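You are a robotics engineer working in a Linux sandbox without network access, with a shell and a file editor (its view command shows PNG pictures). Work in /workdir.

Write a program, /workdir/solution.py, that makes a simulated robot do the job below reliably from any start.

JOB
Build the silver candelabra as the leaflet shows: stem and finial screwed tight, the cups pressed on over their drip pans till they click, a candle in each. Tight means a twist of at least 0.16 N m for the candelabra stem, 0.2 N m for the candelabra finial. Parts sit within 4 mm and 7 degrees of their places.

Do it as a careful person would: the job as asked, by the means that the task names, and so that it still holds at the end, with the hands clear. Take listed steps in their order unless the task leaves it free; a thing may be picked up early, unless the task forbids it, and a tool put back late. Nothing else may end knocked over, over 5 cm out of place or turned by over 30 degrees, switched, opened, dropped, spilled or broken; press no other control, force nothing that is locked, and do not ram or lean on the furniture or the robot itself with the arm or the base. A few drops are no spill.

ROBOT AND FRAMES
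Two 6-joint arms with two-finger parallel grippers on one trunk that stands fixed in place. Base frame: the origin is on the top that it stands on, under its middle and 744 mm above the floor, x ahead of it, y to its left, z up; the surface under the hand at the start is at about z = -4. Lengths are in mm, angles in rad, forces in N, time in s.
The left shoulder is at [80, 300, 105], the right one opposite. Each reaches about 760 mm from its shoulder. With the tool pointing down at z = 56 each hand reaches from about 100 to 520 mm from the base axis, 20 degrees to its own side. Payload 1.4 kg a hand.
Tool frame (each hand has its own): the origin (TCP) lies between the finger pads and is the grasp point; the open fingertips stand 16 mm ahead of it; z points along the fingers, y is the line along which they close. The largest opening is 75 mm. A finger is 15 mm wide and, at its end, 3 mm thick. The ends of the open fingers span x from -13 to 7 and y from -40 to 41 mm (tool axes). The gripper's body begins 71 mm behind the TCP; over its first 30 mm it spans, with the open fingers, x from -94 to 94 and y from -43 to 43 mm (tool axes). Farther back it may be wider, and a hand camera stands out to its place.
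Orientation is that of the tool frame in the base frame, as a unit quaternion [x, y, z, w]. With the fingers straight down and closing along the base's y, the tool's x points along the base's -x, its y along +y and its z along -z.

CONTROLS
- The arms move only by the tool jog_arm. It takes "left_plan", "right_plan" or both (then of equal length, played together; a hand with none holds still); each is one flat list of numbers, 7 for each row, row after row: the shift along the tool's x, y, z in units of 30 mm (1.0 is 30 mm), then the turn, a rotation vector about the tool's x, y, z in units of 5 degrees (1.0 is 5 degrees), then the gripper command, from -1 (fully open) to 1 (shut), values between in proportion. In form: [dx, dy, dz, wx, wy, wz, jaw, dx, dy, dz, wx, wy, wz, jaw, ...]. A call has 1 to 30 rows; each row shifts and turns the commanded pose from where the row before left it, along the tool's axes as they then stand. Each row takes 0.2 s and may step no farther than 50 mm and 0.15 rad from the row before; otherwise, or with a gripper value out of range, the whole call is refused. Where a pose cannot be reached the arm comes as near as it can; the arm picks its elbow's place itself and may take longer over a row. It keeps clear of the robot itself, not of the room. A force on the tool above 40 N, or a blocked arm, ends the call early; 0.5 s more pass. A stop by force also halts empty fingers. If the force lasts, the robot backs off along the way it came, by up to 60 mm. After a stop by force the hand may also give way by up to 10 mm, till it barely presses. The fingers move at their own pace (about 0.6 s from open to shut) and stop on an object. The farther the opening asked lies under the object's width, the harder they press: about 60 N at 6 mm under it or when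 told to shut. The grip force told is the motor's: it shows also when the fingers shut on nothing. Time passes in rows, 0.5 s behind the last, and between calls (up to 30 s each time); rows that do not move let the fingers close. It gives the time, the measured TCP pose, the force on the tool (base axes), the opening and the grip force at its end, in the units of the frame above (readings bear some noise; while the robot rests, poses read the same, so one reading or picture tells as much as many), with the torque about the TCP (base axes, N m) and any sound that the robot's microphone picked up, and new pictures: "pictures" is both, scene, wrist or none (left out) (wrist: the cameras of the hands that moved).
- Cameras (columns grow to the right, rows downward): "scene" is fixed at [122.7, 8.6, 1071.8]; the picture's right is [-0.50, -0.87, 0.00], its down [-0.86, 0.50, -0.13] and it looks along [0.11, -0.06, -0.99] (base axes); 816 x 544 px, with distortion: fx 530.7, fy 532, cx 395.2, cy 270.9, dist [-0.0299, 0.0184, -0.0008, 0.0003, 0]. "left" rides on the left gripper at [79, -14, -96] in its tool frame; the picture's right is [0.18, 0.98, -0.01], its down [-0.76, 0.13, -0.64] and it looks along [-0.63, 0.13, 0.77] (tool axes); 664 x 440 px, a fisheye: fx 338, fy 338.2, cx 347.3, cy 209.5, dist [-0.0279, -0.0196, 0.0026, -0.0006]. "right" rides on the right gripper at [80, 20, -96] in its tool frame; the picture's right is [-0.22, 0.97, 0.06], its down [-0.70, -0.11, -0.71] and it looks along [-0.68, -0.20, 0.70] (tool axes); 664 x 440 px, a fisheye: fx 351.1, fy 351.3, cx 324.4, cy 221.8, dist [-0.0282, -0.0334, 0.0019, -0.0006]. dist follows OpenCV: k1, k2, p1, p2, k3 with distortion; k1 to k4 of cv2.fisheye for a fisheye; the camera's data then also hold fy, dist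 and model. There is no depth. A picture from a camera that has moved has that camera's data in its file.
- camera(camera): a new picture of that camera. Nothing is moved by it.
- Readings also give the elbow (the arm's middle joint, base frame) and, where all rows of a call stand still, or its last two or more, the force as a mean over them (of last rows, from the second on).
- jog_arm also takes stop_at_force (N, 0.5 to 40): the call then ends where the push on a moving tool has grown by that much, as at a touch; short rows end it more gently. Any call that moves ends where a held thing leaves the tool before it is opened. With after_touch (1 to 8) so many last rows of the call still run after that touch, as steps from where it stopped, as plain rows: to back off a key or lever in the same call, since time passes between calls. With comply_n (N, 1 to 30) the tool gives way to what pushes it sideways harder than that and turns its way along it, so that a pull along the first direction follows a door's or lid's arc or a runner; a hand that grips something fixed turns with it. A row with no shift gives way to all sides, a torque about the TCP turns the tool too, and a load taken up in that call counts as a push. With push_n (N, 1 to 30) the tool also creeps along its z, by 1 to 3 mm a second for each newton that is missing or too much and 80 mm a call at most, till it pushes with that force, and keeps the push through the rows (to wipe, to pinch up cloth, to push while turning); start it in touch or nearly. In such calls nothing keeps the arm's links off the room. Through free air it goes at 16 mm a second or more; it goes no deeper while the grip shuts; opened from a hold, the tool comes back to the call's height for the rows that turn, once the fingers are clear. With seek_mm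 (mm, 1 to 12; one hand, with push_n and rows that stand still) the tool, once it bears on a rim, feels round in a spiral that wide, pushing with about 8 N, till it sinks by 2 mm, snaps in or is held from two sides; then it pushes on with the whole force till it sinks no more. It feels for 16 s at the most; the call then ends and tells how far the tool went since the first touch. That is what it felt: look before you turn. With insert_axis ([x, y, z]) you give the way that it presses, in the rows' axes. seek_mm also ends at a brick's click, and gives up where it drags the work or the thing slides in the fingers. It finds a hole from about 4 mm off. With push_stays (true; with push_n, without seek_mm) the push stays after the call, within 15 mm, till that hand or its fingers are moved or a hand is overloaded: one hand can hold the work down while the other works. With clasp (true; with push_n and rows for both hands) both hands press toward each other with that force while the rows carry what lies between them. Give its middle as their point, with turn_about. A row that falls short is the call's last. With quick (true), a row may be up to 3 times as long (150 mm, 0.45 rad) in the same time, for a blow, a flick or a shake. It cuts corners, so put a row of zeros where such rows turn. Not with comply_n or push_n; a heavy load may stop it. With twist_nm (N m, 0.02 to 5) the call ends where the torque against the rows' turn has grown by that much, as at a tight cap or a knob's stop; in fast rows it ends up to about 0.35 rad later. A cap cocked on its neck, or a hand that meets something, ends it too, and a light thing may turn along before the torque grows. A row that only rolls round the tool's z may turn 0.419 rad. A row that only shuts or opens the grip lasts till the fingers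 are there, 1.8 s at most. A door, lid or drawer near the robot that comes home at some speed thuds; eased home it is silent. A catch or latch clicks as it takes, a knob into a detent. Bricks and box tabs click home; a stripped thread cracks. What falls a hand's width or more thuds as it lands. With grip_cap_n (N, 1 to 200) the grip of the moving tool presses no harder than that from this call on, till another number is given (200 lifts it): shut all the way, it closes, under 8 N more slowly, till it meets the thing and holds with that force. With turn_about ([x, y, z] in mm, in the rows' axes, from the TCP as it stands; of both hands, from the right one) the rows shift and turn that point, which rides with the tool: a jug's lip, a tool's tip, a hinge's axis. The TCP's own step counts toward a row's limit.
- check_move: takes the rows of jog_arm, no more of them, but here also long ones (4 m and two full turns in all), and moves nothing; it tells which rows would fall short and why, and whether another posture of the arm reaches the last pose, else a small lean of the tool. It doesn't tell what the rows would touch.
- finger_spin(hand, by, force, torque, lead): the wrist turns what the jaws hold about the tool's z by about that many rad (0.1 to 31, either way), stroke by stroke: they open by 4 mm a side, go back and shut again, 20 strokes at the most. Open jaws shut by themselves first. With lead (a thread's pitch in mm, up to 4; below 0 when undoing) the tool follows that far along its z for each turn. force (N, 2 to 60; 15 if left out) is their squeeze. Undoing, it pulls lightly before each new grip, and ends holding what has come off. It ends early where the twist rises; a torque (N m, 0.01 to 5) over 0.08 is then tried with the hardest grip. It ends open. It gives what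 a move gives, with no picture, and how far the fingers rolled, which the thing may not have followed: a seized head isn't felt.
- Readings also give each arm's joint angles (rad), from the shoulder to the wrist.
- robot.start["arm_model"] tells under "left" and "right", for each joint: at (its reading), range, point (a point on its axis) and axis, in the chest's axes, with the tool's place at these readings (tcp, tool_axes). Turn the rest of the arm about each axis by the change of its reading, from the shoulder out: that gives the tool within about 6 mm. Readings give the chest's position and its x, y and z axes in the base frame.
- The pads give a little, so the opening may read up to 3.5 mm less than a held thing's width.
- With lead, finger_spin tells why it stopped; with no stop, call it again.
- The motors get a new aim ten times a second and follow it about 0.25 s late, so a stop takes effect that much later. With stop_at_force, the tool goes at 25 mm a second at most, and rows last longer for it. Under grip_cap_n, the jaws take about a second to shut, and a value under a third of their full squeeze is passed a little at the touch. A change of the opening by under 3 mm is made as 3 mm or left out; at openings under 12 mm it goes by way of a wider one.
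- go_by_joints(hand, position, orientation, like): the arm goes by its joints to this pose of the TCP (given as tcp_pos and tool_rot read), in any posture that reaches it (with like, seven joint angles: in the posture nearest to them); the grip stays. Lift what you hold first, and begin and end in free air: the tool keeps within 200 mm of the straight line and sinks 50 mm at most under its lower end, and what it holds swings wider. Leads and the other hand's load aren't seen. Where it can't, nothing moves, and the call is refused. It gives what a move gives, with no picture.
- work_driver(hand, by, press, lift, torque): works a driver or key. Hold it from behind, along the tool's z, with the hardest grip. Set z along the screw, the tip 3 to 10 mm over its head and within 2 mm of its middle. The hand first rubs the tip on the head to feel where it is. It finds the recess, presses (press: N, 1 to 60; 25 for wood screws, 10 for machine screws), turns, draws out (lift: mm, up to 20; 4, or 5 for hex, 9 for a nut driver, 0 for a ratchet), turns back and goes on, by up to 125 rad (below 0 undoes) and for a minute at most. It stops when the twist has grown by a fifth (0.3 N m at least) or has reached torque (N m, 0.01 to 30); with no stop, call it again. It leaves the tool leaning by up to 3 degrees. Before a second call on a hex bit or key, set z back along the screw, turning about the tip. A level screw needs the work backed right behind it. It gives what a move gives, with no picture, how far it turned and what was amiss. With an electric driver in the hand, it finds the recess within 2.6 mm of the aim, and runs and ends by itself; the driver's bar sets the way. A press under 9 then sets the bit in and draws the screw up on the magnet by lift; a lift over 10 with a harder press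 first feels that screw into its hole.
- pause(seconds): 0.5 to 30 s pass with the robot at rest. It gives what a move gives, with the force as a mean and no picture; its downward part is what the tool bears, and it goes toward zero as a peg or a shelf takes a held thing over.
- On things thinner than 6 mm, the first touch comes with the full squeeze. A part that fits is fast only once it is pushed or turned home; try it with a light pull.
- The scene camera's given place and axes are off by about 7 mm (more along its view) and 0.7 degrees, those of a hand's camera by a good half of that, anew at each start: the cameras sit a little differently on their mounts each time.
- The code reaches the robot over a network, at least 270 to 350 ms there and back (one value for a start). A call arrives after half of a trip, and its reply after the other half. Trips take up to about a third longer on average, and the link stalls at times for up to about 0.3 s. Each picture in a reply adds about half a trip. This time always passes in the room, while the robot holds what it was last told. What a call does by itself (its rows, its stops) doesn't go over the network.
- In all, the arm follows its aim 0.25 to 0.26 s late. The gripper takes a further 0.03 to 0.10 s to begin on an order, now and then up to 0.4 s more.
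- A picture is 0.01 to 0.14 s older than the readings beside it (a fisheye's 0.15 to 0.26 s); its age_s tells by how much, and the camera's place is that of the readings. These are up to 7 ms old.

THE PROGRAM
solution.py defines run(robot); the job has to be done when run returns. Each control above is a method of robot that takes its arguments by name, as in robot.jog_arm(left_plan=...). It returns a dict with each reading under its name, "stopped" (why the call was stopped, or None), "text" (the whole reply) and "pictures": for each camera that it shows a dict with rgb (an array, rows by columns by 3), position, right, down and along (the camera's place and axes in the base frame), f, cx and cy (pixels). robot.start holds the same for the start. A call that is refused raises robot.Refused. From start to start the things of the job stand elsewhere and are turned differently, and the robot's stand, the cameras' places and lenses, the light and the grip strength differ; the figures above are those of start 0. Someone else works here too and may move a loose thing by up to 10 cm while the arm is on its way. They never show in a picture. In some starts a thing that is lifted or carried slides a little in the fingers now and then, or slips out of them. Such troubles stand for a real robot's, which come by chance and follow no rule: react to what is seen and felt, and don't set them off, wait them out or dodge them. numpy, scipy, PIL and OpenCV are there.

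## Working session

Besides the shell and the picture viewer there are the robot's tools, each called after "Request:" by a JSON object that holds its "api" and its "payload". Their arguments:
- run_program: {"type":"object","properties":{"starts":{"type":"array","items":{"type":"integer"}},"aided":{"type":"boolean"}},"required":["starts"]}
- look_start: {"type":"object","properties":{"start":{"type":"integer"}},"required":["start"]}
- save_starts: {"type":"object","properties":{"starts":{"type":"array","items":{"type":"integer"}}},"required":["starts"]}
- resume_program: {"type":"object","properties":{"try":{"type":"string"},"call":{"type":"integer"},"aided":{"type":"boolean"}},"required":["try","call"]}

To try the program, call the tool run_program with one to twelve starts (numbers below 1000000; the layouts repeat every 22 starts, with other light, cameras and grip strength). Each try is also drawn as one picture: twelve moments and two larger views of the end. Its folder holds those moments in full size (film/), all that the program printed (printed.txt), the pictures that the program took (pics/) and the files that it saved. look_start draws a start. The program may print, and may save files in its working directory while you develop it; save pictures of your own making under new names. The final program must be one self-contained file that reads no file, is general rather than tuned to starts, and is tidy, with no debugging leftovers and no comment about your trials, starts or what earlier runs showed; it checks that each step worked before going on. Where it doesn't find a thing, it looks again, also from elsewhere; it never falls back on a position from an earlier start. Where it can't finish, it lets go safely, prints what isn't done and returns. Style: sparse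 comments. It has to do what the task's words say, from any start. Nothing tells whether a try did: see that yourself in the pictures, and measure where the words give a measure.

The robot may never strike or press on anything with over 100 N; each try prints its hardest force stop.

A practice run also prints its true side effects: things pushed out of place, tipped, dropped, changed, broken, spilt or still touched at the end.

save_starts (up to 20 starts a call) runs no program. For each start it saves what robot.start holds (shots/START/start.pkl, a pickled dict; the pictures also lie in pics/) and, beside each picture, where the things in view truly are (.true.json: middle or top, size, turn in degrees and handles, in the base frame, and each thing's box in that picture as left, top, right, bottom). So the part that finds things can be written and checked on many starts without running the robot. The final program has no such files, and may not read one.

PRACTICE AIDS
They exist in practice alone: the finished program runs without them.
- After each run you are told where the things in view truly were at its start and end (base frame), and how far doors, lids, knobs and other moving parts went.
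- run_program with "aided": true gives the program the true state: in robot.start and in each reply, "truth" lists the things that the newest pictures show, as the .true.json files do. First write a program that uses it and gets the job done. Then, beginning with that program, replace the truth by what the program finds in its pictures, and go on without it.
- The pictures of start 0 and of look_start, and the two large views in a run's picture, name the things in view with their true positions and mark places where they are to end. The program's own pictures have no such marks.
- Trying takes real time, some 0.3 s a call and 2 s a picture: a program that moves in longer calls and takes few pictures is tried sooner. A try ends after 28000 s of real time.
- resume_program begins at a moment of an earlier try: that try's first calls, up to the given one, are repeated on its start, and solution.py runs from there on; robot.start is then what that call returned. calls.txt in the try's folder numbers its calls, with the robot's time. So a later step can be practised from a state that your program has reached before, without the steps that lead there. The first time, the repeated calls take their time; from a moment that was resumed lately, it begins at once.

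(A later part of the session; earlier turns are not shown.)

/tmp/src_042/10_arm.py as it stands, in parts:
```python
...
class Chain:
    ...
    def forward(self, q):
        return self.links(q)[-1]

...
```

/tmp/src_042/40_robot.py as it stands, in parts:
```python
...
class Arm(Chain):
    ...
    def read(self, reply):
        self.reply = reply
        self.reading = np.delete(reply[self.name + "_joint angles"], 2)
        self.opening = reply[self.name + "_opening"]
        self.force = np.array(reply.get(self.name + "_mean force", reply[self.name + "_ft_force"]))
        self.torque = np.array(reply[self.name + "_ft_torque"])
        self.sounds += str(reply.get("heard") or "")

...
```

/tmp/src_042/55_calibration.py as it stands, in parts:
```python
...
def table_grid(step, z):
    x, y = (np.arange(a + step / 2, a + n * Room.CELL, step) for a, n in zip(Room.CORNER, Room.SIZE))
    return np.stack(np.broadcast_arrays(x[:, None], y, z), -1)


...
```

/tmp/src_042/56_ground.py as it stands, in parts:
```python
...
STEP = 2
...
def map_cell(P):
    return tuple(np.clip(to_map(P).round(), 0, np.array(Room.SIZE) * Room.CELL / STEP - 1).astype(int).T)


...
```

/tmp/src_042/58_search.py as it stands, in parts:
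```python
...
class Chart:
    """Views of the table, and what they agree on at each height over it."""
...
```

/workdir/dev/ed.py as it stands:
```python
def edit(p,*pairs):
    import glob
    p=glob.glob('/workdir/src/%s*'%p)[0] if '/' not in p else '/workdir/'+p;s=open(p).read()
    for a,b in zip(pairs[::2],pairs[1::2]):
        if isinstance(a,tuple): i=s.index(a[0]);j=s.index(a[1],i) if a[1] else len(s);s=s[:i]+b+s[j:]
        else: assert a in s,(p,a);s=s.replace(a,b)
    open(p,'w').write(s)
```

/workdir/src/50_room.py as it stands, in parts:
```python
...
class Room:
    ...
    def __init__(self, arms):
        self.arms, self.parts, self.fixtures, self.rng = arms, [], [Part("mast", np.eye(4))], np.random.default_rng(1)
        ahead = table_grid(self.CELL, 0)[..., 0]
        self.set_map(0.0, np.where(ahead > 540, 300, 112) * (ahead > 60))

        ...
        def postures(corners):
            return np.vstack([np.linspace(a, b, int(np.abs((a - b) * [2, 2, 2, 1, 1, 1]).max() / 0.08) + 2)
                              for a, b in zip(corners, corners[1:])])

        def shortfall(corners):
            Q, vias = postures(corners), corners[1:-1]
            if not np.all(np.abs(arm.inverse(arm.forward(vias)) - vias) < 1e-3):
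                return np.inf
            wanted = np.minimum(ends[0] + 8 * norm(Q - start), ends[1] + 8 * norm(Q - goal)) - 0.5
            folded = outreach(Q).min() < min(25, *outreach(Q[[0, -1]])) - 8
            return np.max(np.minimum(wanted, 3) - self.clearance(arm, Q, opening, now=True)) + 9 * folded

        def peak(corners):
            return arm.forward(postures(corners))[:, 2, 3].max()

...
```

```bash
cd /workdir && cat dev/wl.py && cat dev/mock.py
```

```text
def world(H,s):
    W=pickle.load(open(f'/workdir/dev/cal/W{s}.pkl','rb'));R=H.room
    R.parts=[Part(k,p) for k,p in W['parts']];R.fixtures=[Part(k,p,Shape(slab(2*b[0],-b[1],b[1],0,6)) if k=='mat' else None) for k,p,b in W['fix']]
    R.set_map(W['table'],W['heights']);H.ground=Ground.__new__(Ground);H.ground.top=W['top'];H.ground.table=W['table'];H.ground.trays=[f for f in R.fixtures if 'tray' in f.kind]
    H.doubt=np.float32(0.3*footprint([f for f in R.fixtures if f.kind=='mat'],-20)+~grown(W['top'],20))
    return H
def why(R,A,p,pose,lift,n=5):
    G=GRASPS[p.kind];C=hold_costs(R,A,p,pose,lift,roughly=True)+(G.cost*~G.proper)[:,None]
    for f in np.argsort(C.ravel())[:n]:
        k,j=np.unravel_index(f,C.shape);T=pose@G.poses[k,j];o=[]
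        if C[k,j]>99: break
        for U in (T,T@BACK,shifted(T,lift*UP)):
            q=A.inverse(U)[None];fx,gap=R.fixtures,R.gap;R.fixtures=[];R.gap=gap*0+999;c={'self':R.clearance(A,q,G.opening[k],[])[0]}
            for x in R.parts+fx: c[x.kind]=min(c.get(x.kind,9),R.clearance(A,q,G.opening[k],[x])[0]+1e-3)
            R.gap=gap;c['map']=R.clearance(A,q,G.opening[k],[])[0]+1e-3;R.fixtures=fx;w=min(c,key=c.get);o.append('%s %.1f'%(w,c[w]))
        print(A.name[0],k,'%.1f tilt%.0f roll%.0f'%(C[k,j],180-tilt(T)/DEG,np.arcsin(T[2,1])/DEG),o)
def why1(R,A,p,pose,lift,k,j):
    G=GRASPS[p.kind];T=pose@G.poses[k,j];o=[];T=shifted(T,wedge(T)*lies(pose)*(not G.proper[k]))
    for U in (T,T@BACK,shifted(T,lift)):
        q=A.inverse(U)[None];fx,gap,tb=R.fixtures,R.gap,R.table;R.fixtures=[];R.gap=gap*0+999;R.table=-999;c={'self':R.clearance(A,q,G.opening[k],[])[0]};R.table=tb;c['table']=R.clearance(A,q,G.opening[k],[])[0]+1e-4
        for x in [x for x in R.parts if x is not p]+fx: c[x.kind]=min(c.get(x.kind,9),R.clearance(A,q,G.opening[k],[x])[0]+1e-3)
        if U is T: c['itself']=R.clearance(A,q,G.opening[k],[Part(p.kind,pose)])[0]+1e-3
        R.gap=gap;c['map']=R.clearance(A,q,G.opening[k],[])[0]+1e-3;R.fixtures=fx;w=min(c,key=c.get);o.append('%s %.1f s%.1f'%(w,c[w],strain(q)[0]))
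    print('    ',A.name[0],k,'tilt%.0f roll%.0f'%(180-tilt(T)/DEG,np.arcsin(T[2,1])/DEG),o,A.inverse(T))
# kinematic mock: python3 dev/mock.py [-v] S...
exec(open('/workdir/dev/lib.py').read());exec(open('/workdir/dev/wl.py').read())
VERB='-v' in sys.argv
class M:
    class Refused(Exception): pass
    def __init__(s):
        s.start=pickle.load(open('/workdir/shots/0/start.pkl','rb'));s.r=dict(s.start,stopped=None);s.c={h:Chain(h) for h in SIDE};s.w=0;s.strokes=0
        for h in SIDE: s.start[h+'_joint angles']=s.r[h+'_joint angles']=np.insert(PARKED,2,0)
    def jog_arm(s,**k):
        for h,c in s.c.items():
            T=c.forward(np.delete(s.r[h+'_joint angles'],2))
            for r in np.reshape(k.get(h+'_plan',[]),(-1,7)):
                assert norm(r[:3])<=5/3 and norm(r[3:6])<=1.718,r
                T=T@frame(rotation(r[3:6]*5*DEG),r[:3]*30);s.r[h+'_opening']=37.5*(1-r[6]) or s.w;s.r['time']+=.2
            s.r[h+'_joint angles']=np.insert(c.inverse(T),2,0)
        s.r['time']+=.85;s.r['left_ft_torque']=s.r['right_ft_torque']=[0,0,.5]
        return dict(s.r,heard='')
    def go_by_joints(s,**k): s.r['time']+=1;return dict(s.r)
FRICTION*=0;SLACK*=0;FLEX*=0;STIFFNESS*=1e6
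def fit(v,g,p,*a,**k): return p,.5
Eyes.look=lambda s,a:type('V',(),dict(arm=a,pose=a.pose()@a.mount,eye=(a.pose()@a.mount)[:3,3]))()
Ground.register=lambda s,v:v;Chart.merit=lambda *a:2;Eyes.explore=lambda s:None;Fitter.report=lambda *a:None
O=[]
def wrapm(cls,name,before):
    f=getattr(cls,name)
    def g(*a,**k): before(*a,**k);return f(*a,**k)
    setattr(cls,name,g)
def carry(s,part,picks,place,costs):
    if sum(o[:2]==part.kind[:2] for o in O)>11: raise Stuck('loop')
    t=effort(picks)+np.minimum(costs,40)[...,None];a,k,j=np.unravel_index(t.argmin(),t.shape);G=GRASPS[part.kind];rb.w=G.width[k];seat=isinstance(place,Seat)
    if VERB: print(part.kind,part.centre,'lr'[a],k,'pick %.1f place %.1f'%(picks[a,k,j],costs[a,k]),'seat' if seat else 'table',(place.pose if seat else place)[:3,3],'lean %.0f'%(180-tilt(G.poses[k,0])/DEG),'cpu %.0f'%(time.time()-t0),flush=True)
    if VERB and picks[a,k,j]>3.5: why1(s.room,s.arms[a],part,part.pose,lift_for(part)*UP,k,j)
    if VERB and costs[a,k]>3.5 and part.kind=='arm': why1(s.room,s.arms[a],part,*((place.pose,place.lift) if seat else (place,30*UP)),k,0)
    O.append(part.kind[:2]+'lr'[a].upper()+'^'*part.placed+('' if seat else '_')+('[%.0f,%.0f]'%(picks[a,k,j],costs[a,k]) if max(picks[a,k,j],costs[a,k])>3.5 else ''))
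wrapm(Builder,'carry',carry);wrapm(Builder,'drag',lambda s,p:(O.append('drag%s'%p.round()),setattr(rb,'w',28.4)));Eyes.find_again=lambda *a:0;wrapm(Builder,'screw',lambda s,p:setattr(rb,'w',GRASPS[p.kind].width[0]))
_pd=Hands.put_down
def pd(s,a,pose):
    p=a.part;_pd(s,a,pose);low=min(apply(p.pose,p.shape.sparse),key=lambda x:x[2])
    if p not in s.room.parts: s.room.parts.append(p)
    if p.kind in('arm','pan'):
        n=np.array([0,np.sign(pose[2,1]),0]) if p.kind=='arm' else UP*np.sign(pose[2,2])
        if pose[2,:3]@n<.9:
            O.append('T%.0f'%(np.arccos(pose[2,:3]@n)/DEG));n=unit(n+.17*UP);p.pose=turned(p.pose,between(pose[:3,:3]@n,UP),low);p.pose=shifted(lying(p.shape,p.pose[:3,:3]),[*p.centre[:2],s.room.table])
Hands.put_down=pd
_m=Hands.meeting
def meeting(s,a,g):
    t=time.time();r=_m(s,a,g);O.append('M%.0f'%r[0])
    if r[2]:
        G=GRASPS[a.part.kind];T=a.hold@G.poses[r[2]];rb.w=G.width[r[2][0]]
        if VERB: print('   meet',a.forward(r[1])[:3,3],r[2],'goal %.1f pass %.1f ang %.0f cpu %.1f'%(g[r[2][0]],passing_cost(a,np.eye(4),T,a.opening),tilt(T)/DEG,time.time()-t))
    return r
Hands.meeting=meeting;wrapm(Hands,'hand_over',lambda *a:O.append('H'))
def rec(s,t):
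    O.append('!(%s)'%t)
    if VERB: import traceback;print(*[f.name for f in traceback.extract_tb(t.__traceback__)])
    if sum(o[:1]=='!' for o in O)>3: raise Stuck('mock')
wrapm(Builder,'recover',rec)
_e=Fitter.engage
def engage(s,a,h,seat,t): _e(s,a,h,seat,t);a.follow(a.line(seat.pose@inv(a.hold)));return True
Fitter.engage=engage;Fitter.sink=lambda *a:0
_w=Fitter.watch
def watch(*a):
    h=_w(*a)
    if not h: O.append('nohelper')
    return h
Fitter.watch=watch
_g=Fitter.grip_for_turning
def gft(*a): r=_g(*a);O.append('%s%.0f'%(r[0].name[0],np.ptp(r[2])/DEG));return r
Fitter.grip_for_turning=gft
_rt=Room.route
def route(s,a,g,t=0):
    c=_rt(s,a,g,t)
    if a.part is not None and '-e' in sys.argv:
        top=sys._getframe(1).f_locals['self'].ground.top;I=(ndimage.distance_transform_edt(top)-ndimage.distance_transform_edt(~top))*STEP
        P=a.forward(np.vstack([np.linspace(x,y,20) for x,y in zip(c,c[1:])]))[:,:3,3];d=I[map_cell(P)]
        O.append('<%d,%d,%d z%d>'%(d[0],d.min(),d[-1],P[:,2].max()) if d.min()<110 or P[:,2].max()>260 else '')
    return c
Room.route=route
_p=Fitter.press
def pf(s,a,seat): _p(s,a,seat);O.append('p%.0f'%(180-tilt(a.pose())/DEG));return True
Fitter.press=pf
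if __name__=='__main__':
  for s in [int(a) for a in sys.argv[1:] if a[0]!='-']:
    rb=M();B=world(Builder(rb),s);O.clear();t0=time.time()
    for p in B.room.parts:
        p.merit=2
        if p.kind=='cup' and tilt(p.pose)>1.85: p.pose=shifted(resting('cup')[0][3],[130,-60,B.room.table])
    try:
        with contextlib.redirect_stdout(sys.stdout if VERB else None): B.build()
    except Stuck as e: O.append('STUCK %s'%e)
    print(s,'cpu%.0f t%.0f'%(time.time()-t0,rb.r['time']),*O,flush=True)
```

```bash
cd /workdir && cat dev/final.sh && cat src/*.py | grep -v 'self.report(' > /tmp/cur.py; diff /tmp/cur.py /tmp/final_043.py | head -150; wc /tmp/cur.py
```

```text
cd /workdir; cat src/*.py | grep -v 'self\.report(' > solution.py; python3 -c "import runpy;runpy.run_path('solution.py')"; wc solution.py
1028c1028
<         """Corners of a joint path to the goal. A part is not carried higher than need be."""
---
>         """Corners of a joint path to the goal."""
1030d1029
<         low, high = np.maximum(LOW + 0.1, [-9, -0.6, 0.5, -9, -9, -9]), HIGH - 0.1
1033,1038c1032,1033
<         opening, direct = max(arm.opening, arm.jaw), np.array([start, goal])
<         ends = self.clearance(arm, direct, opening, now=True)
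< 
<         def postures(corners):
<             return np.vstack([np.linspace(a, b, int(np.abs((a - b) * [2, 2, 2, 1, 1, 1]).max() / 0.08) + 2)
<                               for a, b in zip(corners, corners[1:])])
---
>         opening = max(arm.opening, arm.jaw)
>         ends = self.clearance(arm, np.array([start, goal]), opening, now=True)
1041,1043c1036,1037
<             Q, vias = postures(corners), corners[1:-1]
<             if not np.all(np.abs(arm.inverse(arm.forward(vias)) - vias) < 1e-3):
<                 return np.inf
---
>             Q = np.vstack([np.linspace(a, b, int(np.abs((a - b) * [2, 2, 2, 1, 1, 1]).max() / 0.08) + 2)
>                            for a, b in zip(corners, corners[1:])])
1048,1051c1042
<         def peak(corners):
<             return arm.forward(postures(corners))[:, 2, 3].max()
< 
<         best = (np.inf if tried else shortfall(direct), direct)
---
>         best = (shortfall([start, goal]) if not tried else np.inf, [start, goal])
1058,1061c1049,1053
<             corners = np.array([start, *np.clip(vias, low, high), goal])
<             best = min(best, (shortfall(corners), corners), key=first)
<         lack, corners = best
<         if lack > 2.7:
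---
>             vias = np.clip(vias, np.maximum(LOW + 0.1, [-9, -0.6, 0.5, -9, -9, -9]), HIGH - 0.1)
>             corners = [start, *vias, goal]
>             if np.abs(arm.inverse(arm.forward(vias)) - vias).max() < 1e-3:
>                 best = min(best, (shortfall(corners), corners), key=first)
>         if best[0] > 2.7:
1063,1068c1055
<         for _ in range(0 if arm.part is None else 60):
<             lower = corners.copy()
<             lower[1:-1] = np.clip(lower[1:-1] + rng.normal(0, 0.15, lower[1:-1].shape), low, high)
<             if 220 < peak(lower) < peak(corners) - 15 and shortfall(lower) <= max(lack, -0.4):
<                 corners = lower
<         return corners
---
>         return np.array(best[1])
1701d1687
<         self.wanted = dict(NEEDED)
1786c1772
<         return {kind: max(count - sum(p.kind == kind for p in self.room.parts), 0) for kind, count in self.wanted.items()}
---
>         return {kind: count - sum(p.kind == kind for p in self.room.parts) for kind, count in NEEDED.items()}
2832,2837c2818
<         return next((kind for kind in HOSTS if sum(p.kind == kind for p in self.built()) < self.wanted[kind]), None)
< 
<     def do_without(self, kind):
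<         """Gives up the parts of that kind that are not on yet, and all that would rest on them."""
<         for later in list(STAGE)[STAGE[kind]:]:
<             self.wanted[later] = sum(p.kind == kind for p in self.built())
---
>         return next((kind for kind in HOSTS if sum(p.kind == kind for p in self.built()) < NEEDED[kind]), None)
2872c2853
<         trouble, failures, sought = None, 0, []
---
>         trouble, failures = None, 0
2890,2893c2871,2872
<                     sought.append(kind)
<                     if sought.count(kind) > 3:
<                         self.do_without(kind)
<                     raise Failed(f"the next {kind} is not to be found")
---
>                     failures += 8
>                     raise Failed(f"a {kind} is not to be found")
  2922  18786 150121 /tmp/cur.py
```

```bash
cd /workdir && cat src/70_hands.py
```

```text
# ---------------------------------------------------------------- looking round

LOOKOUTS = ((-0.1, 1.75, 1.44, 2.1, -1.88), (0.12, 1.27, 1.35, 1.05, 1.95),
            (-0.3, 1.66, 1.43, 1.44, 0.15), (0.1, 1.35, 1.43, 1.25, -0.7))
SWEEP = {"left": np.linspace(1.2, -0.8, 12), "right": np.linspace(1.2, -1.5, 16)}


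class Eyes:
    def __init__(self, robot):
        self.arms = [Arm(name, robot) for name in SIDE]
        self.arms[0].other, self.arms[1].other = self.arms[::-1]
        self.room, self.ground, self.doubt, self.hints = Room(self.arms), None, None, []
        self.wanted = dict(NEEDED)

    def look(self, arm):
        arm.send([], 1, pictures="wrist")
        view = View(arm.reply["pictures"][arm.name])
        view.arm, view.pose = arm, arm.pose() @ arm.mount
        view.joints, view.openings = [arm.joints(), arm.other.joints()], [arm.opening, arm.other.opening]
        view.clutter = robot_in(view)
        return view

    def move(self, arm, q):
        arm.correct(-arm.correction)
        for tried in range(3):
            if not arm.aim_known:
                arm.settle()
            path = []
            try:
                path = arm.rows_through(self.room.route(arm, q, tried))
                arm.bias *= np.exp(-2 * norm(q - arm.joints()))
                arm.follow(path, rest=0)
                arm.settle()
                return arm.learn(q)
            except Blocked:
                if path:
                    arm.back_out(path)
                if tried == 2:
                    raise

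    def reach(self, arm, tool):
        arm.correct(-arm.correction)
        self.move(arm, arm.inverse(tool))

    def park(self, arm):
        arm.next_postures = arm.other.next_postures = []
        if np.abs(arm.joints() - PARKED).max() > 0.1:
            self.move(arm, PARKED)
        if arm.part is None and arm.jaw != 14:
            arm.grip(14, 200)

    def sweep(self):
        views = []
        for arm in self.arms:
            self.park(arm)
        for arm in self.arms:
            for k, turn in enumerate(SWEEP[arm.name]):
                q = np.r_[turn, LOOKOUTS[k % 4]]
                if self.room.clearance(arm, q[None], arm.opening, now=True)[0] > 1.5:
                    with contextlib.suppress(Blocked):
                        self.move(arm, q)
                        views.append(self.look(arm))
            self.park(arm)
        return views

    def peek(self, point, count=2, near=200, steep=0.9):
        """Views of a point from near by, from above and from different sides."""
        views = []

        def rate(eyes):
            way = unit(eyes - point)
            alike = sum(np.maximum(0.6 - norm(way - unit(v.eye - point)), 0) for v in views)
            blocked = self.room.sight(point, eyes, self.room.parts + self.room.fixtures) < 8
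            return norm(eyes - point) / 150 + 4 * np.maximum(np.abs(steep - way[:, 2]) - 0.1, 0) + 4 * alike + 2 * blocked

        for _ in range(count):
            options = []
            for arm in self.arms:
                if norm(point - arm.base) < 950:
                    Q, _, cost = self.room.viewpoints(arm, point, rate, near, near + 260, now=False)
                    options += [(c, arm, q) for c, q in zip(cost[:1], Q)]
            if options:
                _, arm, q = min(options, key=first)
                with contextlib.suppress(Blocked):
                    self.park(arm.other)
                    self.move(arm, q)
                    views.append(self.ground.register(self.look(arm)))
        return views

    def built(self):
        return [p for p in self.room.parts if p.placed]

    def resting_on(self, host):
        direct = [p for p in self.built() if p.seat and p.seat.host is host]
        return direct + [p for part in direct for p in self.resting_on(part)]

    def missing(self):
        return {kind: max(count - sum(p.kind == kind for p in self.room.parts), 0) for kind, count in self.wanted.items()}

    def explore(self):
        room, views = self.room, self.sweep()
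        self.ground = ground = Ground(self.arms, views, calibrate(self.arms, views))
        spots = table_grid(STEP, 0)[..., :2]
        from_arms, from_trays = (np.min([norm(spots - p[:2]) for p in points], 0) for points in (
            [a.base for a in self.arms], [np.array([300, -150]), *(p.centre for p in ground.trays)]))
        self.doubt = np.float32(0.4 * grown(ground.covered([], 190), -10) + 0.3 * footprint(ground.mats, -20) + ~grown(ground.top, 20)
                                + np.maximum(from_arms - 620, 0) / 600 + np.maximum(from_trays - 380, 0) / 400)
        room.fixtures, chart = ground.fixtures, Chart(ground, views)
        room.parts, unsure = chart.search(NEEDED, room.fixtures, self.doubt)
        room.set_map(ground.table, ground.heights(room.parts + unsure))
        self.seek(chart, [p.centre for p in unsure if self.missing()[p.kind]], self.doubt, 14)
        room.set_map(ground.table, ground.heights(room.parts))

    def seek(self, chart, hints, doubt, patience):
        """Has a closer look at the likeliest spots till nothing is missing."""
        room, spots = self.room, table_grid(STEP, 0)[..., :2]
        seen, chart.bodies = np.zeros(doubt.shape, bool), [p.body for p in room.parts if p.top > room.table + 60]
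        for _ in range(patience):
            if not any(self.missing().values()):
                break
            hints = [h for h in hints if not seen[map_cell(h)] and all(norm(h - p.centre) > 20 for p in room.parts)]
            promise = chart.glints(room.parts + room.fixtures, doubt) + 0.35 * np.exp(-blur(chart.sums[1, ..., 3], 8) / 0.3)
            spot = hints.pop(0)[:2] if hints else spots.reshape(-1, 2)[np.argmax(promise - 2 * seen - (spots[..., 0] < -30))]
            for view in self.peek(np.r_[spot, room.table + 15]):
                chart.add(view)
            away = norm(spots - spot)
            seen |= away < 60
            room.parts += chart.search(self.missing(), room.parts + room.fixtures, np.minimum(doubt, 0.1) + (away > 130), 14)[0]

    def examine(self, part):
        """Has a closer look at a loose part."""
        chart, part.examined = Chart(self.ground, []), True
        chart.views = self.peek(part.centre, 3)
        if chart.views and chart.merit(part, [p for p in self.room.parts + self.room.fixtures if p is not part]) < 0.88:
            raise Lost(part, part.centre)
        self.room.bed(part)

    def find_again(self, where):
        """Looks for what is missing: round that point, then all over the table."""
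        room, chart = self.room, Chart(self.ground, [], [p.body for p in self.room.parts if p.placed])
        for view in self.peek(np.r_[where[:2], room.table + 15], 3, 270):
            chart.add(view)
        doubt = self.doubt + np.maximum(norm(table_grid(STEP, 0)[..., :2] - where[:2]) - 130, 0) / 500
        for patience in (2, 12):
            found, unsure = chart.search(self.missing(), room.parts + room.fixtures, doubt, 40)
            room.parts += found
            hints, self.hints = self.hints + unsure, [p for p in unsure if p.merit > 1.1]
            self.seek(chart, [p.centre for p in hints if self.missing()[p.kind]], doubt, patience)
            if patience == 12 or not any(self.missing().values()):
                return
            doubt = self.doubt
            for view in self.sweep():
                chart.add(self.ground.register(view))


# ---------------------------------------------------------------- handling parts

SLIPS = np.array([(0, 15, 0), (0, 32, 0), (0, 52, 0), (18, 0, 0), (0, 0, 18), (13, 0, 13), (13, 0, -13)])


class Hands(Eyes):
    pulls = 0

    def neighbours(self, *parts):
        return [p.body for p in self.room.parts + self.room.fixtures if p not in parts and gaps(parts[0], p).min() < 120]

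    def finger_room(self, tools, opening):
        finger = FINGER_POINTS + [0, opening / 2, 0]
        points = apply(tools, np.vstack([finger, finger * [1, -1, 1]]))
        return self.room.distance(points, 10, self.room.parts + self.room.fixtures).min(-1)

    def close_in(self, arm, tool, wedging, thin):
        """Puts the open fingers round the part.

        A thin part is safe in them only if they go on till they touch what it lies on.
        When wedging, the lower finger is pressed on the table and the other does the closing."""
        slide, goal = 1.2 * wedge(tool) * wedging, shifted(tool, wedge(tool) * wedging)
        if thin:
            deeper = self.finger_room(goal @ frame(p=np.arange(0, 4, 0.5)[:, None] * UP), arm.jaw) > 0.2
            goal = goal @ frame(p=(1.5 + 0.5 * np.cumprod(deeper).sum()) * UP)
        start = shifted(goal, 0.4 * norm(slide) * UP - slide)
        near = start @ frame(p=-22 * UP)
        arm.follow(arm.line(near, 8) + arm.line(start, 6, near), rest=1)
        arm.trim(start, 10 * UP, (2, 2, 1.5, 3, 3, 3), 2)
        if norm(slide) > 1:
            touches = self.finger_room(shifted(goal, -3 * UP)[None], arm.jaw)[0] < 0
            arm.follow(arm.towards(straight(start, goal, 4)), np.arange(1, 5) * touches, 16 * UP)

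    def take_hold(self, arm, part, grasp):
        grasps, free = GRASPS[part.kind], freedom(3, 2.5)
        if arm.other.part is not part:
            free = freedom([3.5, 3.5, 1.2], [1.5, 1.5, 4])
            self.park(arm.other)
        arm.jaw = opening = min(grasps.opening[grasp[0]] + 8 * (arm.other.part is part), 75)
        self.reach(arm, part.pose @ grasps.poses[grasp] @ BACK)
        view = self.look(arm)
        pose, score = fit([view], *part.body, free, self.neighbours(part))
        if score < 0.8 * PLAIN[part.kind]:
            raise Lost(part, part.centre)
        arm.correct(part.centre - apply(pose, part.shape.centre))
        part.pose = shifted(pose, arm.correction)
        tool, wedging = part.pose @ grasps.poses[grasp], lies(part.pose) and not grasps.proper[grasp[0]]
        self.close_in(arm, tool, wedging * self.room.grounding(tool[None], grasps.width[0])[0], part.kind == "arm")
        arm.grip(0, grasps.force, rest=3)
        if not 0.85 * grasps.width[grasp[0]] - 2 < arm.opening < grasps.width[grasp[0]] + 5:
            self.let_go(arm, opening)
            raise Lost(part, part.centre)
        arm.part, arm.hold, arm.width = part, inv(arm.pose()) @ part.pose, arm.opening
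        arm.hold[1, 3] -= apply(arm.hold, grasps.poses[grasp][:3, 3])[1]

    def pick(self, arm, part, grasp):
        self.take_hold(arm, part, grasp)
        tool, lift = arm.pose(), lift_for(part)
        lifted = shifted(tool, lift * UP)
        arm.follow(arm.line(lifted, 7) + (arm.line(tool @ BACK, 12, lifted) if lift < 20 else []))
        if arm.pose()[2, 3] < lifted[2, 3] - 22:
            self.let_go(arm)
            raise Failed(f"the {part.kind} sticks")
        self.find_hold(arm, [self.look(arm)], 2)

    def meeting(self, arm, goal):
        """The best way to pass the held part to the other hand: its cost, this arm's posture and the other's grasp."""
        room, taker, grasps, count = self.room, arm.other, GRASPS[arm.part.kind], 4000
        holds = arm.hold @ grasps.poses[grasps.proper]
        cost = goal[grasps.proper, None] + passing_cost(arm, np.eye(4), holds, arm.opening)
        choices = np.unravel_index(np.argsort(cost, None)[:40], cost.shape)
        Q = room.rng.uniform([0.2, 0, 1.9, -0.5, 0.7, -1.85], [1.4, 0, 1.9, 1.2, 2.45, 1.85], (count, 6))
        given = frame(arm.forward(Q)[:, :3, :3], room.rng.uniform([130, -400, 70], [500, 400, 330], (count, 3)))
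        given = given[strain(arm.inverse(given @ BACK)) < 2, None]
        taken = given @ holds[choices]
        postures = [np.broadcast_to(a.inverse(tool @ back), (len(given), 40, 6))
                    for back in (np.eye(4), BACK) for a, tool in ((arm, given), (taker, taken))]
        others = [p for p in room.parts if p is not arm.part]
        cost = cost[choices] + sum(map(strain, postures)) + given[..., 2, 3] / 150 + 8 * self.doubt[map_cell(given[:, 0, :3, 3])][:, None]
        cost += crowding(room.distance(given[..., :3, 3], 100, others) / 40) + crowding((lowest(taken, 20) - room.table) / 15)
        best = np.unravel_index(np.argsort(cost, None)[:min(200, (cost < np.inf).sum())], cost.shape)
        if not len(best[0]):
            return np.inf, None, None
        cost = cost[best] + sum(crowding(room.clearance(a, q[best], arm.opening + 12, others) - 1) for a, q in zip([arm, taker] * 2, postures))
        (mine, radii), (theirs, _) = arm_balls(arm, postures[0][best]), arm_balls(taker, postures[1][best])
        apart = norm(mine[:, :, None] - theirs[:, None]) - radii[:, None] - radii
        cost += crowding(np.minimum(apart, apart.swapaxes(1, 2))[:, :25].min((1, 2)) / 8 - 3)
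        k = cost.argmin()
        return cost[k], postures[0][best][k], tuple(c[best[1][k]] for c in choices)

    def hand_over(self, arm, posture, grasp):
        part, taker = arm.part, arm.other
        part.moves += 1
        self.move(arm, posture)
        self.find_hold(arm, [self.look(arm)])
        self.reach(taker, part.pose @ GRASPS[part.kind].poses[grasp] @ BACK)
        self.find_hold(arm, [self.look(taker)], 2.5)
        if passing_cost(arm, np.eye(4), arm.hold @ GRASPS[part.kind].poses[grasp], arm.opening) > 16:
            raise Failed(f"the {part.kind} has slid in the fingers")
        try:
            self.take_hold(taker, part, grasp)
        except Lost:
            raise Failed(f"the other hand misses the {part.kind}") from None
        self.let_go(arm)
        self.park(arm)
        self.find_hold(taker, [self.look(taker)], 2)

    def rock(self, arm, pose, tip, step, angle, push):
        """Pushes the held part down from that pose by a step, while it circles about its tip."""
        t, point = np.linspace(0, 1, 13 if angle else 5)[1:, None], apply(arm.hold, tip)
        circle = np.c_[np.cos(3 * np.pi * t), np.sin(3 * np.pi * t), 0 * t] * np.minimum(1, 7.5 * t * (1 - t))
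        poses = pose @ frame(rotation(circle * angle * DEG), tip - step * t * UP) @ frame(p=-tip)
        arm.follow(arm.towards(poses @ inv(arm.hold), point), np.interp(t[:, 0], [0, 0.5], np.resize(push, 2)), point, 1)

    def hold_down(self, arm, tray, near):
        """Presses the fingertips on the tray close to that point."""
        room, count, tip = self.room, 1500, 16 * UP
        spots = apply(tray.pose, room.rng.uniform([-145, -100, 8], [145, 100, 8], (count, 3)))
        Q = room.rng.uniform([0, 0.2, 1.5, 0.9, 1.1, -1.8], [0, 0.2, 1.5, 2, 2.05, 1.8], (count, 6))
        Q[:, 0] = arm.side * heading(near - arm.base)
        tools = frame(arm.forward(Q)[:, :3, :3], spots + 20 * UP) @ frame(p=-tip)
        Q = arm.inverse(tools)
        cost = norm(spots - near) / 60 + strain(Q) + 8 * (1 + tools[:, 2, 2])
        best = [k for k in np.argsort(cost)[:400] if cost[k] < 99 and room.clearance(arm, Q[k, None], arm.opening, now=True)[0] > 3]
        if not best:
            raise Blocked("no hand can hold the tray")
        self.move(arm, Q[best[0]])
        path = arm.line(shifted(tools[best[0]], -24 * UP), 4)
        arm.follow(path + path[-1:] * 8, np.r_[np.zeros(len(path)), np.linspace(3, 26, 8)], tip)

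    def haul(self, arm, shift):
        """Draws the hand that far, pulling just as hard as it takes."""
        start, way, push, gone = arm.pose(), unit(shift), 3.0, 0.0
        for _ in range(16 + int(norm(shift) / 12)):
            ahead = min(gone + 16, norm(shift))
            arm.follow(arm.line(shifted(start, ahead * way), 5), push, way=way)
            gone = (arm.pose() - start)[:3, 3] @ way
            push = np.clip(push + (ahead - gone) / 10, 0, 20)
            self.report(arm, None, f"haul {gone} {push}")
            if gone > norm(shift) - 6:
                return
        raise Blocked(f"the {arm.part.kind} does not come")

    def rack_catching(self, part):
        """The tray whose rack has the low bend of an upright arm jammed in it."""
        for tray in self.ground.trays if part.kind == "arm" and tilt(part.pose) < 0.8 else ():
            if tray.shape.distance(apply(inv(tray.pose) @ part.pose, [(54, 0, -8)]))[0] < 1.5:
                return tray

    def pry(self, part, tray):
        """Pulls steadily at a jammed arm while the other hand holds the tray down. Returns the hand that has got it out."""
        grasps, options = GRASPS["arm"], []
        for arm in self.arms:
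            cost = hold_costs(self.room, arm, part, part.pose, 70 * UP, DEEP) + 12 * (part.pose @ grasps.poses[DEEP])[..., 2, 2]
            options.append((cost.min(), arm, (DEEP[cost.argmin()], 0)))
        cost, arm, grasp = min(options, key=first)
        self.pulls += 1
        if cost == np.inf or self.pulls > 10:
            raise Stuck("an arm is jammed in its rack")
        self.take_hold(arm, part, grasp)
        helper, start = arm.other, arm.pose()
        arm.next_postures = arm.towards(shifted(start, np.outer([35, 70], UP)))
        try:
            self.hold_down(helper, tray, start[:3, 3])
            arm.follow(arm.towards(straight(start, shifted(start, 16 * UP), 10)), -np.arange(1, 11))
            for _ in range(9):
                if arm.pose()[2, 3] > start[2, 3] + 24:
                    arm.follow(arm.line(shifted(start, 55 * UP), 5))
                    break
                arm.send([], 120)
                self.report(arm, None, f"haul {arm.pose()[2, 3] - start[2, 3]:.1f}")
        finally:
            if arm.pose()[2, 3] < start[2, 3] + 38:
                arm.follow(arm.line(start, 3))
                self.let_go(arm)
            helper.relax()
            helper.follow(helper.line(shifted(helper.pose(), 30 * UP), 6))
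            self.park(helper)
        if arm.part is not None:
            self.find_hold(arm, [self.look(arm)], 2)
            return arm

    def find_hold(self, arm, views, doubt=1.0):
        """Sees how the part sits between the fingers; if it may have slid, tries more widely."""
        part, tool = arm.part, arm.pose()

        def attempt(hold, doubt, handicap):
            free = doubt * freedom([1.2, 0.6, 1.2], np.array([1.2, 2, 1.2]), tool[:3, :3])
            if len(views) > 1:
                free = np.c_[free, np.r_[2.5 * unit(tool[:3, 3] - views[0].eye), 0, 0, 0]]
            pose, score = fit(views, part.shape, tool @ hold, free, [p.body for p in self.built()], apply(inv(hold), 8 * UP))
            return score / (handicap + (norm(difference(tool @ arm.hold, pose)[3:]) / 1.3) ** 2), inv(tool) @ pose

        score, hold = attempt(arm.hold, min(doubt, 0.7) if part.kind == "pan" else doubt, 1)
        turns = SLIPS if part.kind == "arm" else SLIPS[:3]
        for size in (DEG, DEG / 2) if score < 0.32 else ():
            score, hold = max((score, hold), *(attempt(turned(hold, rotation(size * turn), 8 * UP), 3, 1.1)
                                               for turn in [0 * UP, *turns, *-turns]), key=first)
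        if score > 0.6 * PLAIN[part.kind]:
            arm.hold = hold
        part.pose = tool @ arm.hold

    def let_go(self, arm, opening=None):
        opening = opening or arm.opening + (10 if arm.opening < 12 else 16)
        arm.part = None
        arm.relax()
        arm.grip(opening)
        arm.follow(arm.line(arm.pose() @ BACK, 9))

    def turn_for(self, arm, pose, lift=30 * UP, extra=lambda tools: 0, roughly=False):
        """Picks, of the part's equal turns, the one in which the arm best brings it to that pose."""
        count = GRASPS[arm.part.kind].poses.shape[1]
        holds = frame(about(2, np.arange(count) * 2 * np.pi / count)) @ inv(arm.hold)
        cost = hold_costs(self.room, arm, arm.part, pose, lift, holds=holds[None], roughly=roughly)[0] + extra(pose @ holds)
        arm.hold = inv(holds[cost.argmin()])
        return cost.min()

    def put_down(self, arm, pose):
        part, rests = arm.part, resting(arm.part.kind)[0][:, 2, :3]
        topples = (norm(rests - pose[2, :3]) if part.kind == "arm" else abs(np.arccos(rests[:, 2]) - tilt(pose))).min() > 0.4
        part.moves += 1
        self.reach(arm, shifted(pose, 30 * UP) @ inv(arm.hold))
        self.find_hold(arm, [self.look(arm)])
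        tool = pose @ inv(arm.hold)
        arm.follow(arm.line(shifted(tool, 7 * UP), 6))
        arm.trim(shifted(tool, 7 * UP), tolerance=(6, 6, 3, 2, 2, 2), tries=2)
        path = arm.line(shifted(arm.pose(), (tool[2, 3] - 2 - arm.pose()[2, 3]) * UP), 2.5)
        arm.follow(path, np.linspace(0, 1 + part.weight, len(path)))
        part.pose = shifted(pose, (arm.pose() - tool)[:3, 3] * [1, 1, 0])
        self.let_go(arm)
        if topples:
            with contextlib.suppress(Blocked):
                arm.follow(arm.line(arm.pose() @ BACK, 9))
        else:
            pose, score = fit([self.look(arm)], *part.body, freedom([5, 5, 1], [2, 2, 8]), self.neighbours(part))
            part.pose = shifted(pose, (self.room.table - apply(pose, part.shape.sparse)[:, 2].min()) * UP)
        if topples or score < PLAIN[part.kind]:
            self.room.parts.remove(part)
            known = len(self.room.parts)
            self.find_again(part.centre)
            for found in self.room.parts[known:]:
                found.moves = part.moves
```

```bash
cd /workdir && export OMP_NUM_THREADS=1 && grep -n "def map_cell" -A4 src/*.py && grep -n "def table_grid" -A6 src/*.py && python3 - <<'E'
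exec(open('/workdir/dev/ed.py').read())
edit('50',
'''A part is not carried higher than need be."""''','''A part is carried low and well over the table, in case it slips."""''',
'''        def peak(corners):
            return arm.forward(postures(corners))[:, 2, 3].max()
''','''        def hazard(corners):
            P = arm.forward(postures(corners))[:, :3, 3]
            return np.exp(-2 * self.inland[map_cell(P)] / np.maximum(P[:, 2], 40)).sum()
''',
'''            lower = corners.copy()
            lower[1:-1] = np.clip(lower[1:-1] + rng.normal(0, 0.15, lower[1:-1].shape), low, high)
            if 220 < peak(lower) < peak(corners) - 15 and shortfall(lower) <= max(lack, -0.4):
                corners = lower
''','''            safer = corners.copy()
            safer[1:-1] = np.clip(safer[1:-1] + rng.normal(0, 0.15, safer[1:-1].shape), low, high)
            if hazard(safer) < 0.95 * hazard(corners) - 0.2 and shortfall(safer) <= max(lack, -0.4):
                corners = safer
''',
'''        ahead = table_grid(self.CELL, 0)[..., 0]
''','''        ahead, self.inland = table_grid(self.CELL, 0)[..., 0], None
''')
edit('70','''        room.fixtures, chart = ground.fixtures, Chart(ground, views)
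''','''        room.fixtures, room.inland, chart = ground.fixtures, STEP * ndimage.distance_transform_edt(ground.top), Chart(ground, views)
''')
s=open('/workdir/dev/wl.py').read()
s=s.replace("    H.doubt=np.float32","    R.inland=STEP*ndimage.distance_transform_edt(W['top'])\n    H.doubt=np.float32",1)
open('/workdir/dev/wl.py','w').write(s)
E
(timeout 560 python3 dev/mock.py -e 0 > /tmp/m0.txt 2>&1 &  timeout 560 python3 dev/mock.py -e 7 > /tmp/m7.txt 2>&1; wait); cat /tmp/m0.txt /tmp/m7.txt
```

```text
src/56_ground.py:44:def map_cell(P):
src/56_ground.py-45-    return tuple(np.clip(to_map(P).round(), 0, np.array(Room.SIZE) * Room.CELL / STEP - 1).astype(int).T)
src/56_ground.py-46-
src/56_ground.py-47-
src/56_ground.py-48-def from_map(cells):
src/55_calibration.py:5:def table_grid(step, z):
src/55_calibration.py-6-    x, y = (np.arange(a + step / 2, a + n * Room.CELL, step) for a, n in zip(Room.CORNER, Room.SIZE))
src/55_calibration.py-7-    return np.stack(np.broadcast_arrays(x[:, None], y, z), -1)
src/55_calibration.py-8-
src/55_calibration.py-9-
src/55_calibration.py-10-def grain(view, scale, wood_only):
src/55_calibration.py-11-    """The picture's texture at that scale, and where it is valid."""
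0 cpu148 t1185 stL  r155 huL_  huR  fiL_[5,0]  fiL  l125 arL  arR[1,4]  arR  arL[2,10] M9 H  <385,284,344 z283> paR  paL <252,238,310 z285> paR  paR  cuR  p61 cuR  p67 cuL <294,252,314 z483> p72 cuR_ <10,10,322 z289> cuL  p59 caR <82,82,372 z289> caR <94,94,306 z305> caL <118,118,316 z506> caR <84,84,238 z375>
7 cpu142 t1190 stR  r170 huR <236,236,364 z341> fiR  r135 arL  arR[0,4]  arR[1,6] M6 H  <285,285,325 z426> arR[1,6] M5 H   paR  paR  paR  paR  cuR <178,178,284 z301> p66 cuR_ <271,269,323 z307> cuR  p53 cuR_[4,0]  cuR  p62 cuR_[8,0] <80,80,297 z424> cuR <300,238,397 z284> p38 caR <82,82,381 z333> caR <74,74,396 z298> caR <86,86,277 z332> caR <74,74,294 z288>
```

```bash
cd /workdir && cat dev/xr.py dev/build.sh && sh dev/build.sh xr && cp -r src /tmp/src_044
```

```text
STOP=lambda k,B:Spy.fails>=7 or Spy.now>4500
cd /workdir; cat src/*.py dev/hook.py $(for f in $@; do echo dev/$f.py; done) > solution.py; python3 -c "import runpy;runpy.run_path('solution.py')"
```

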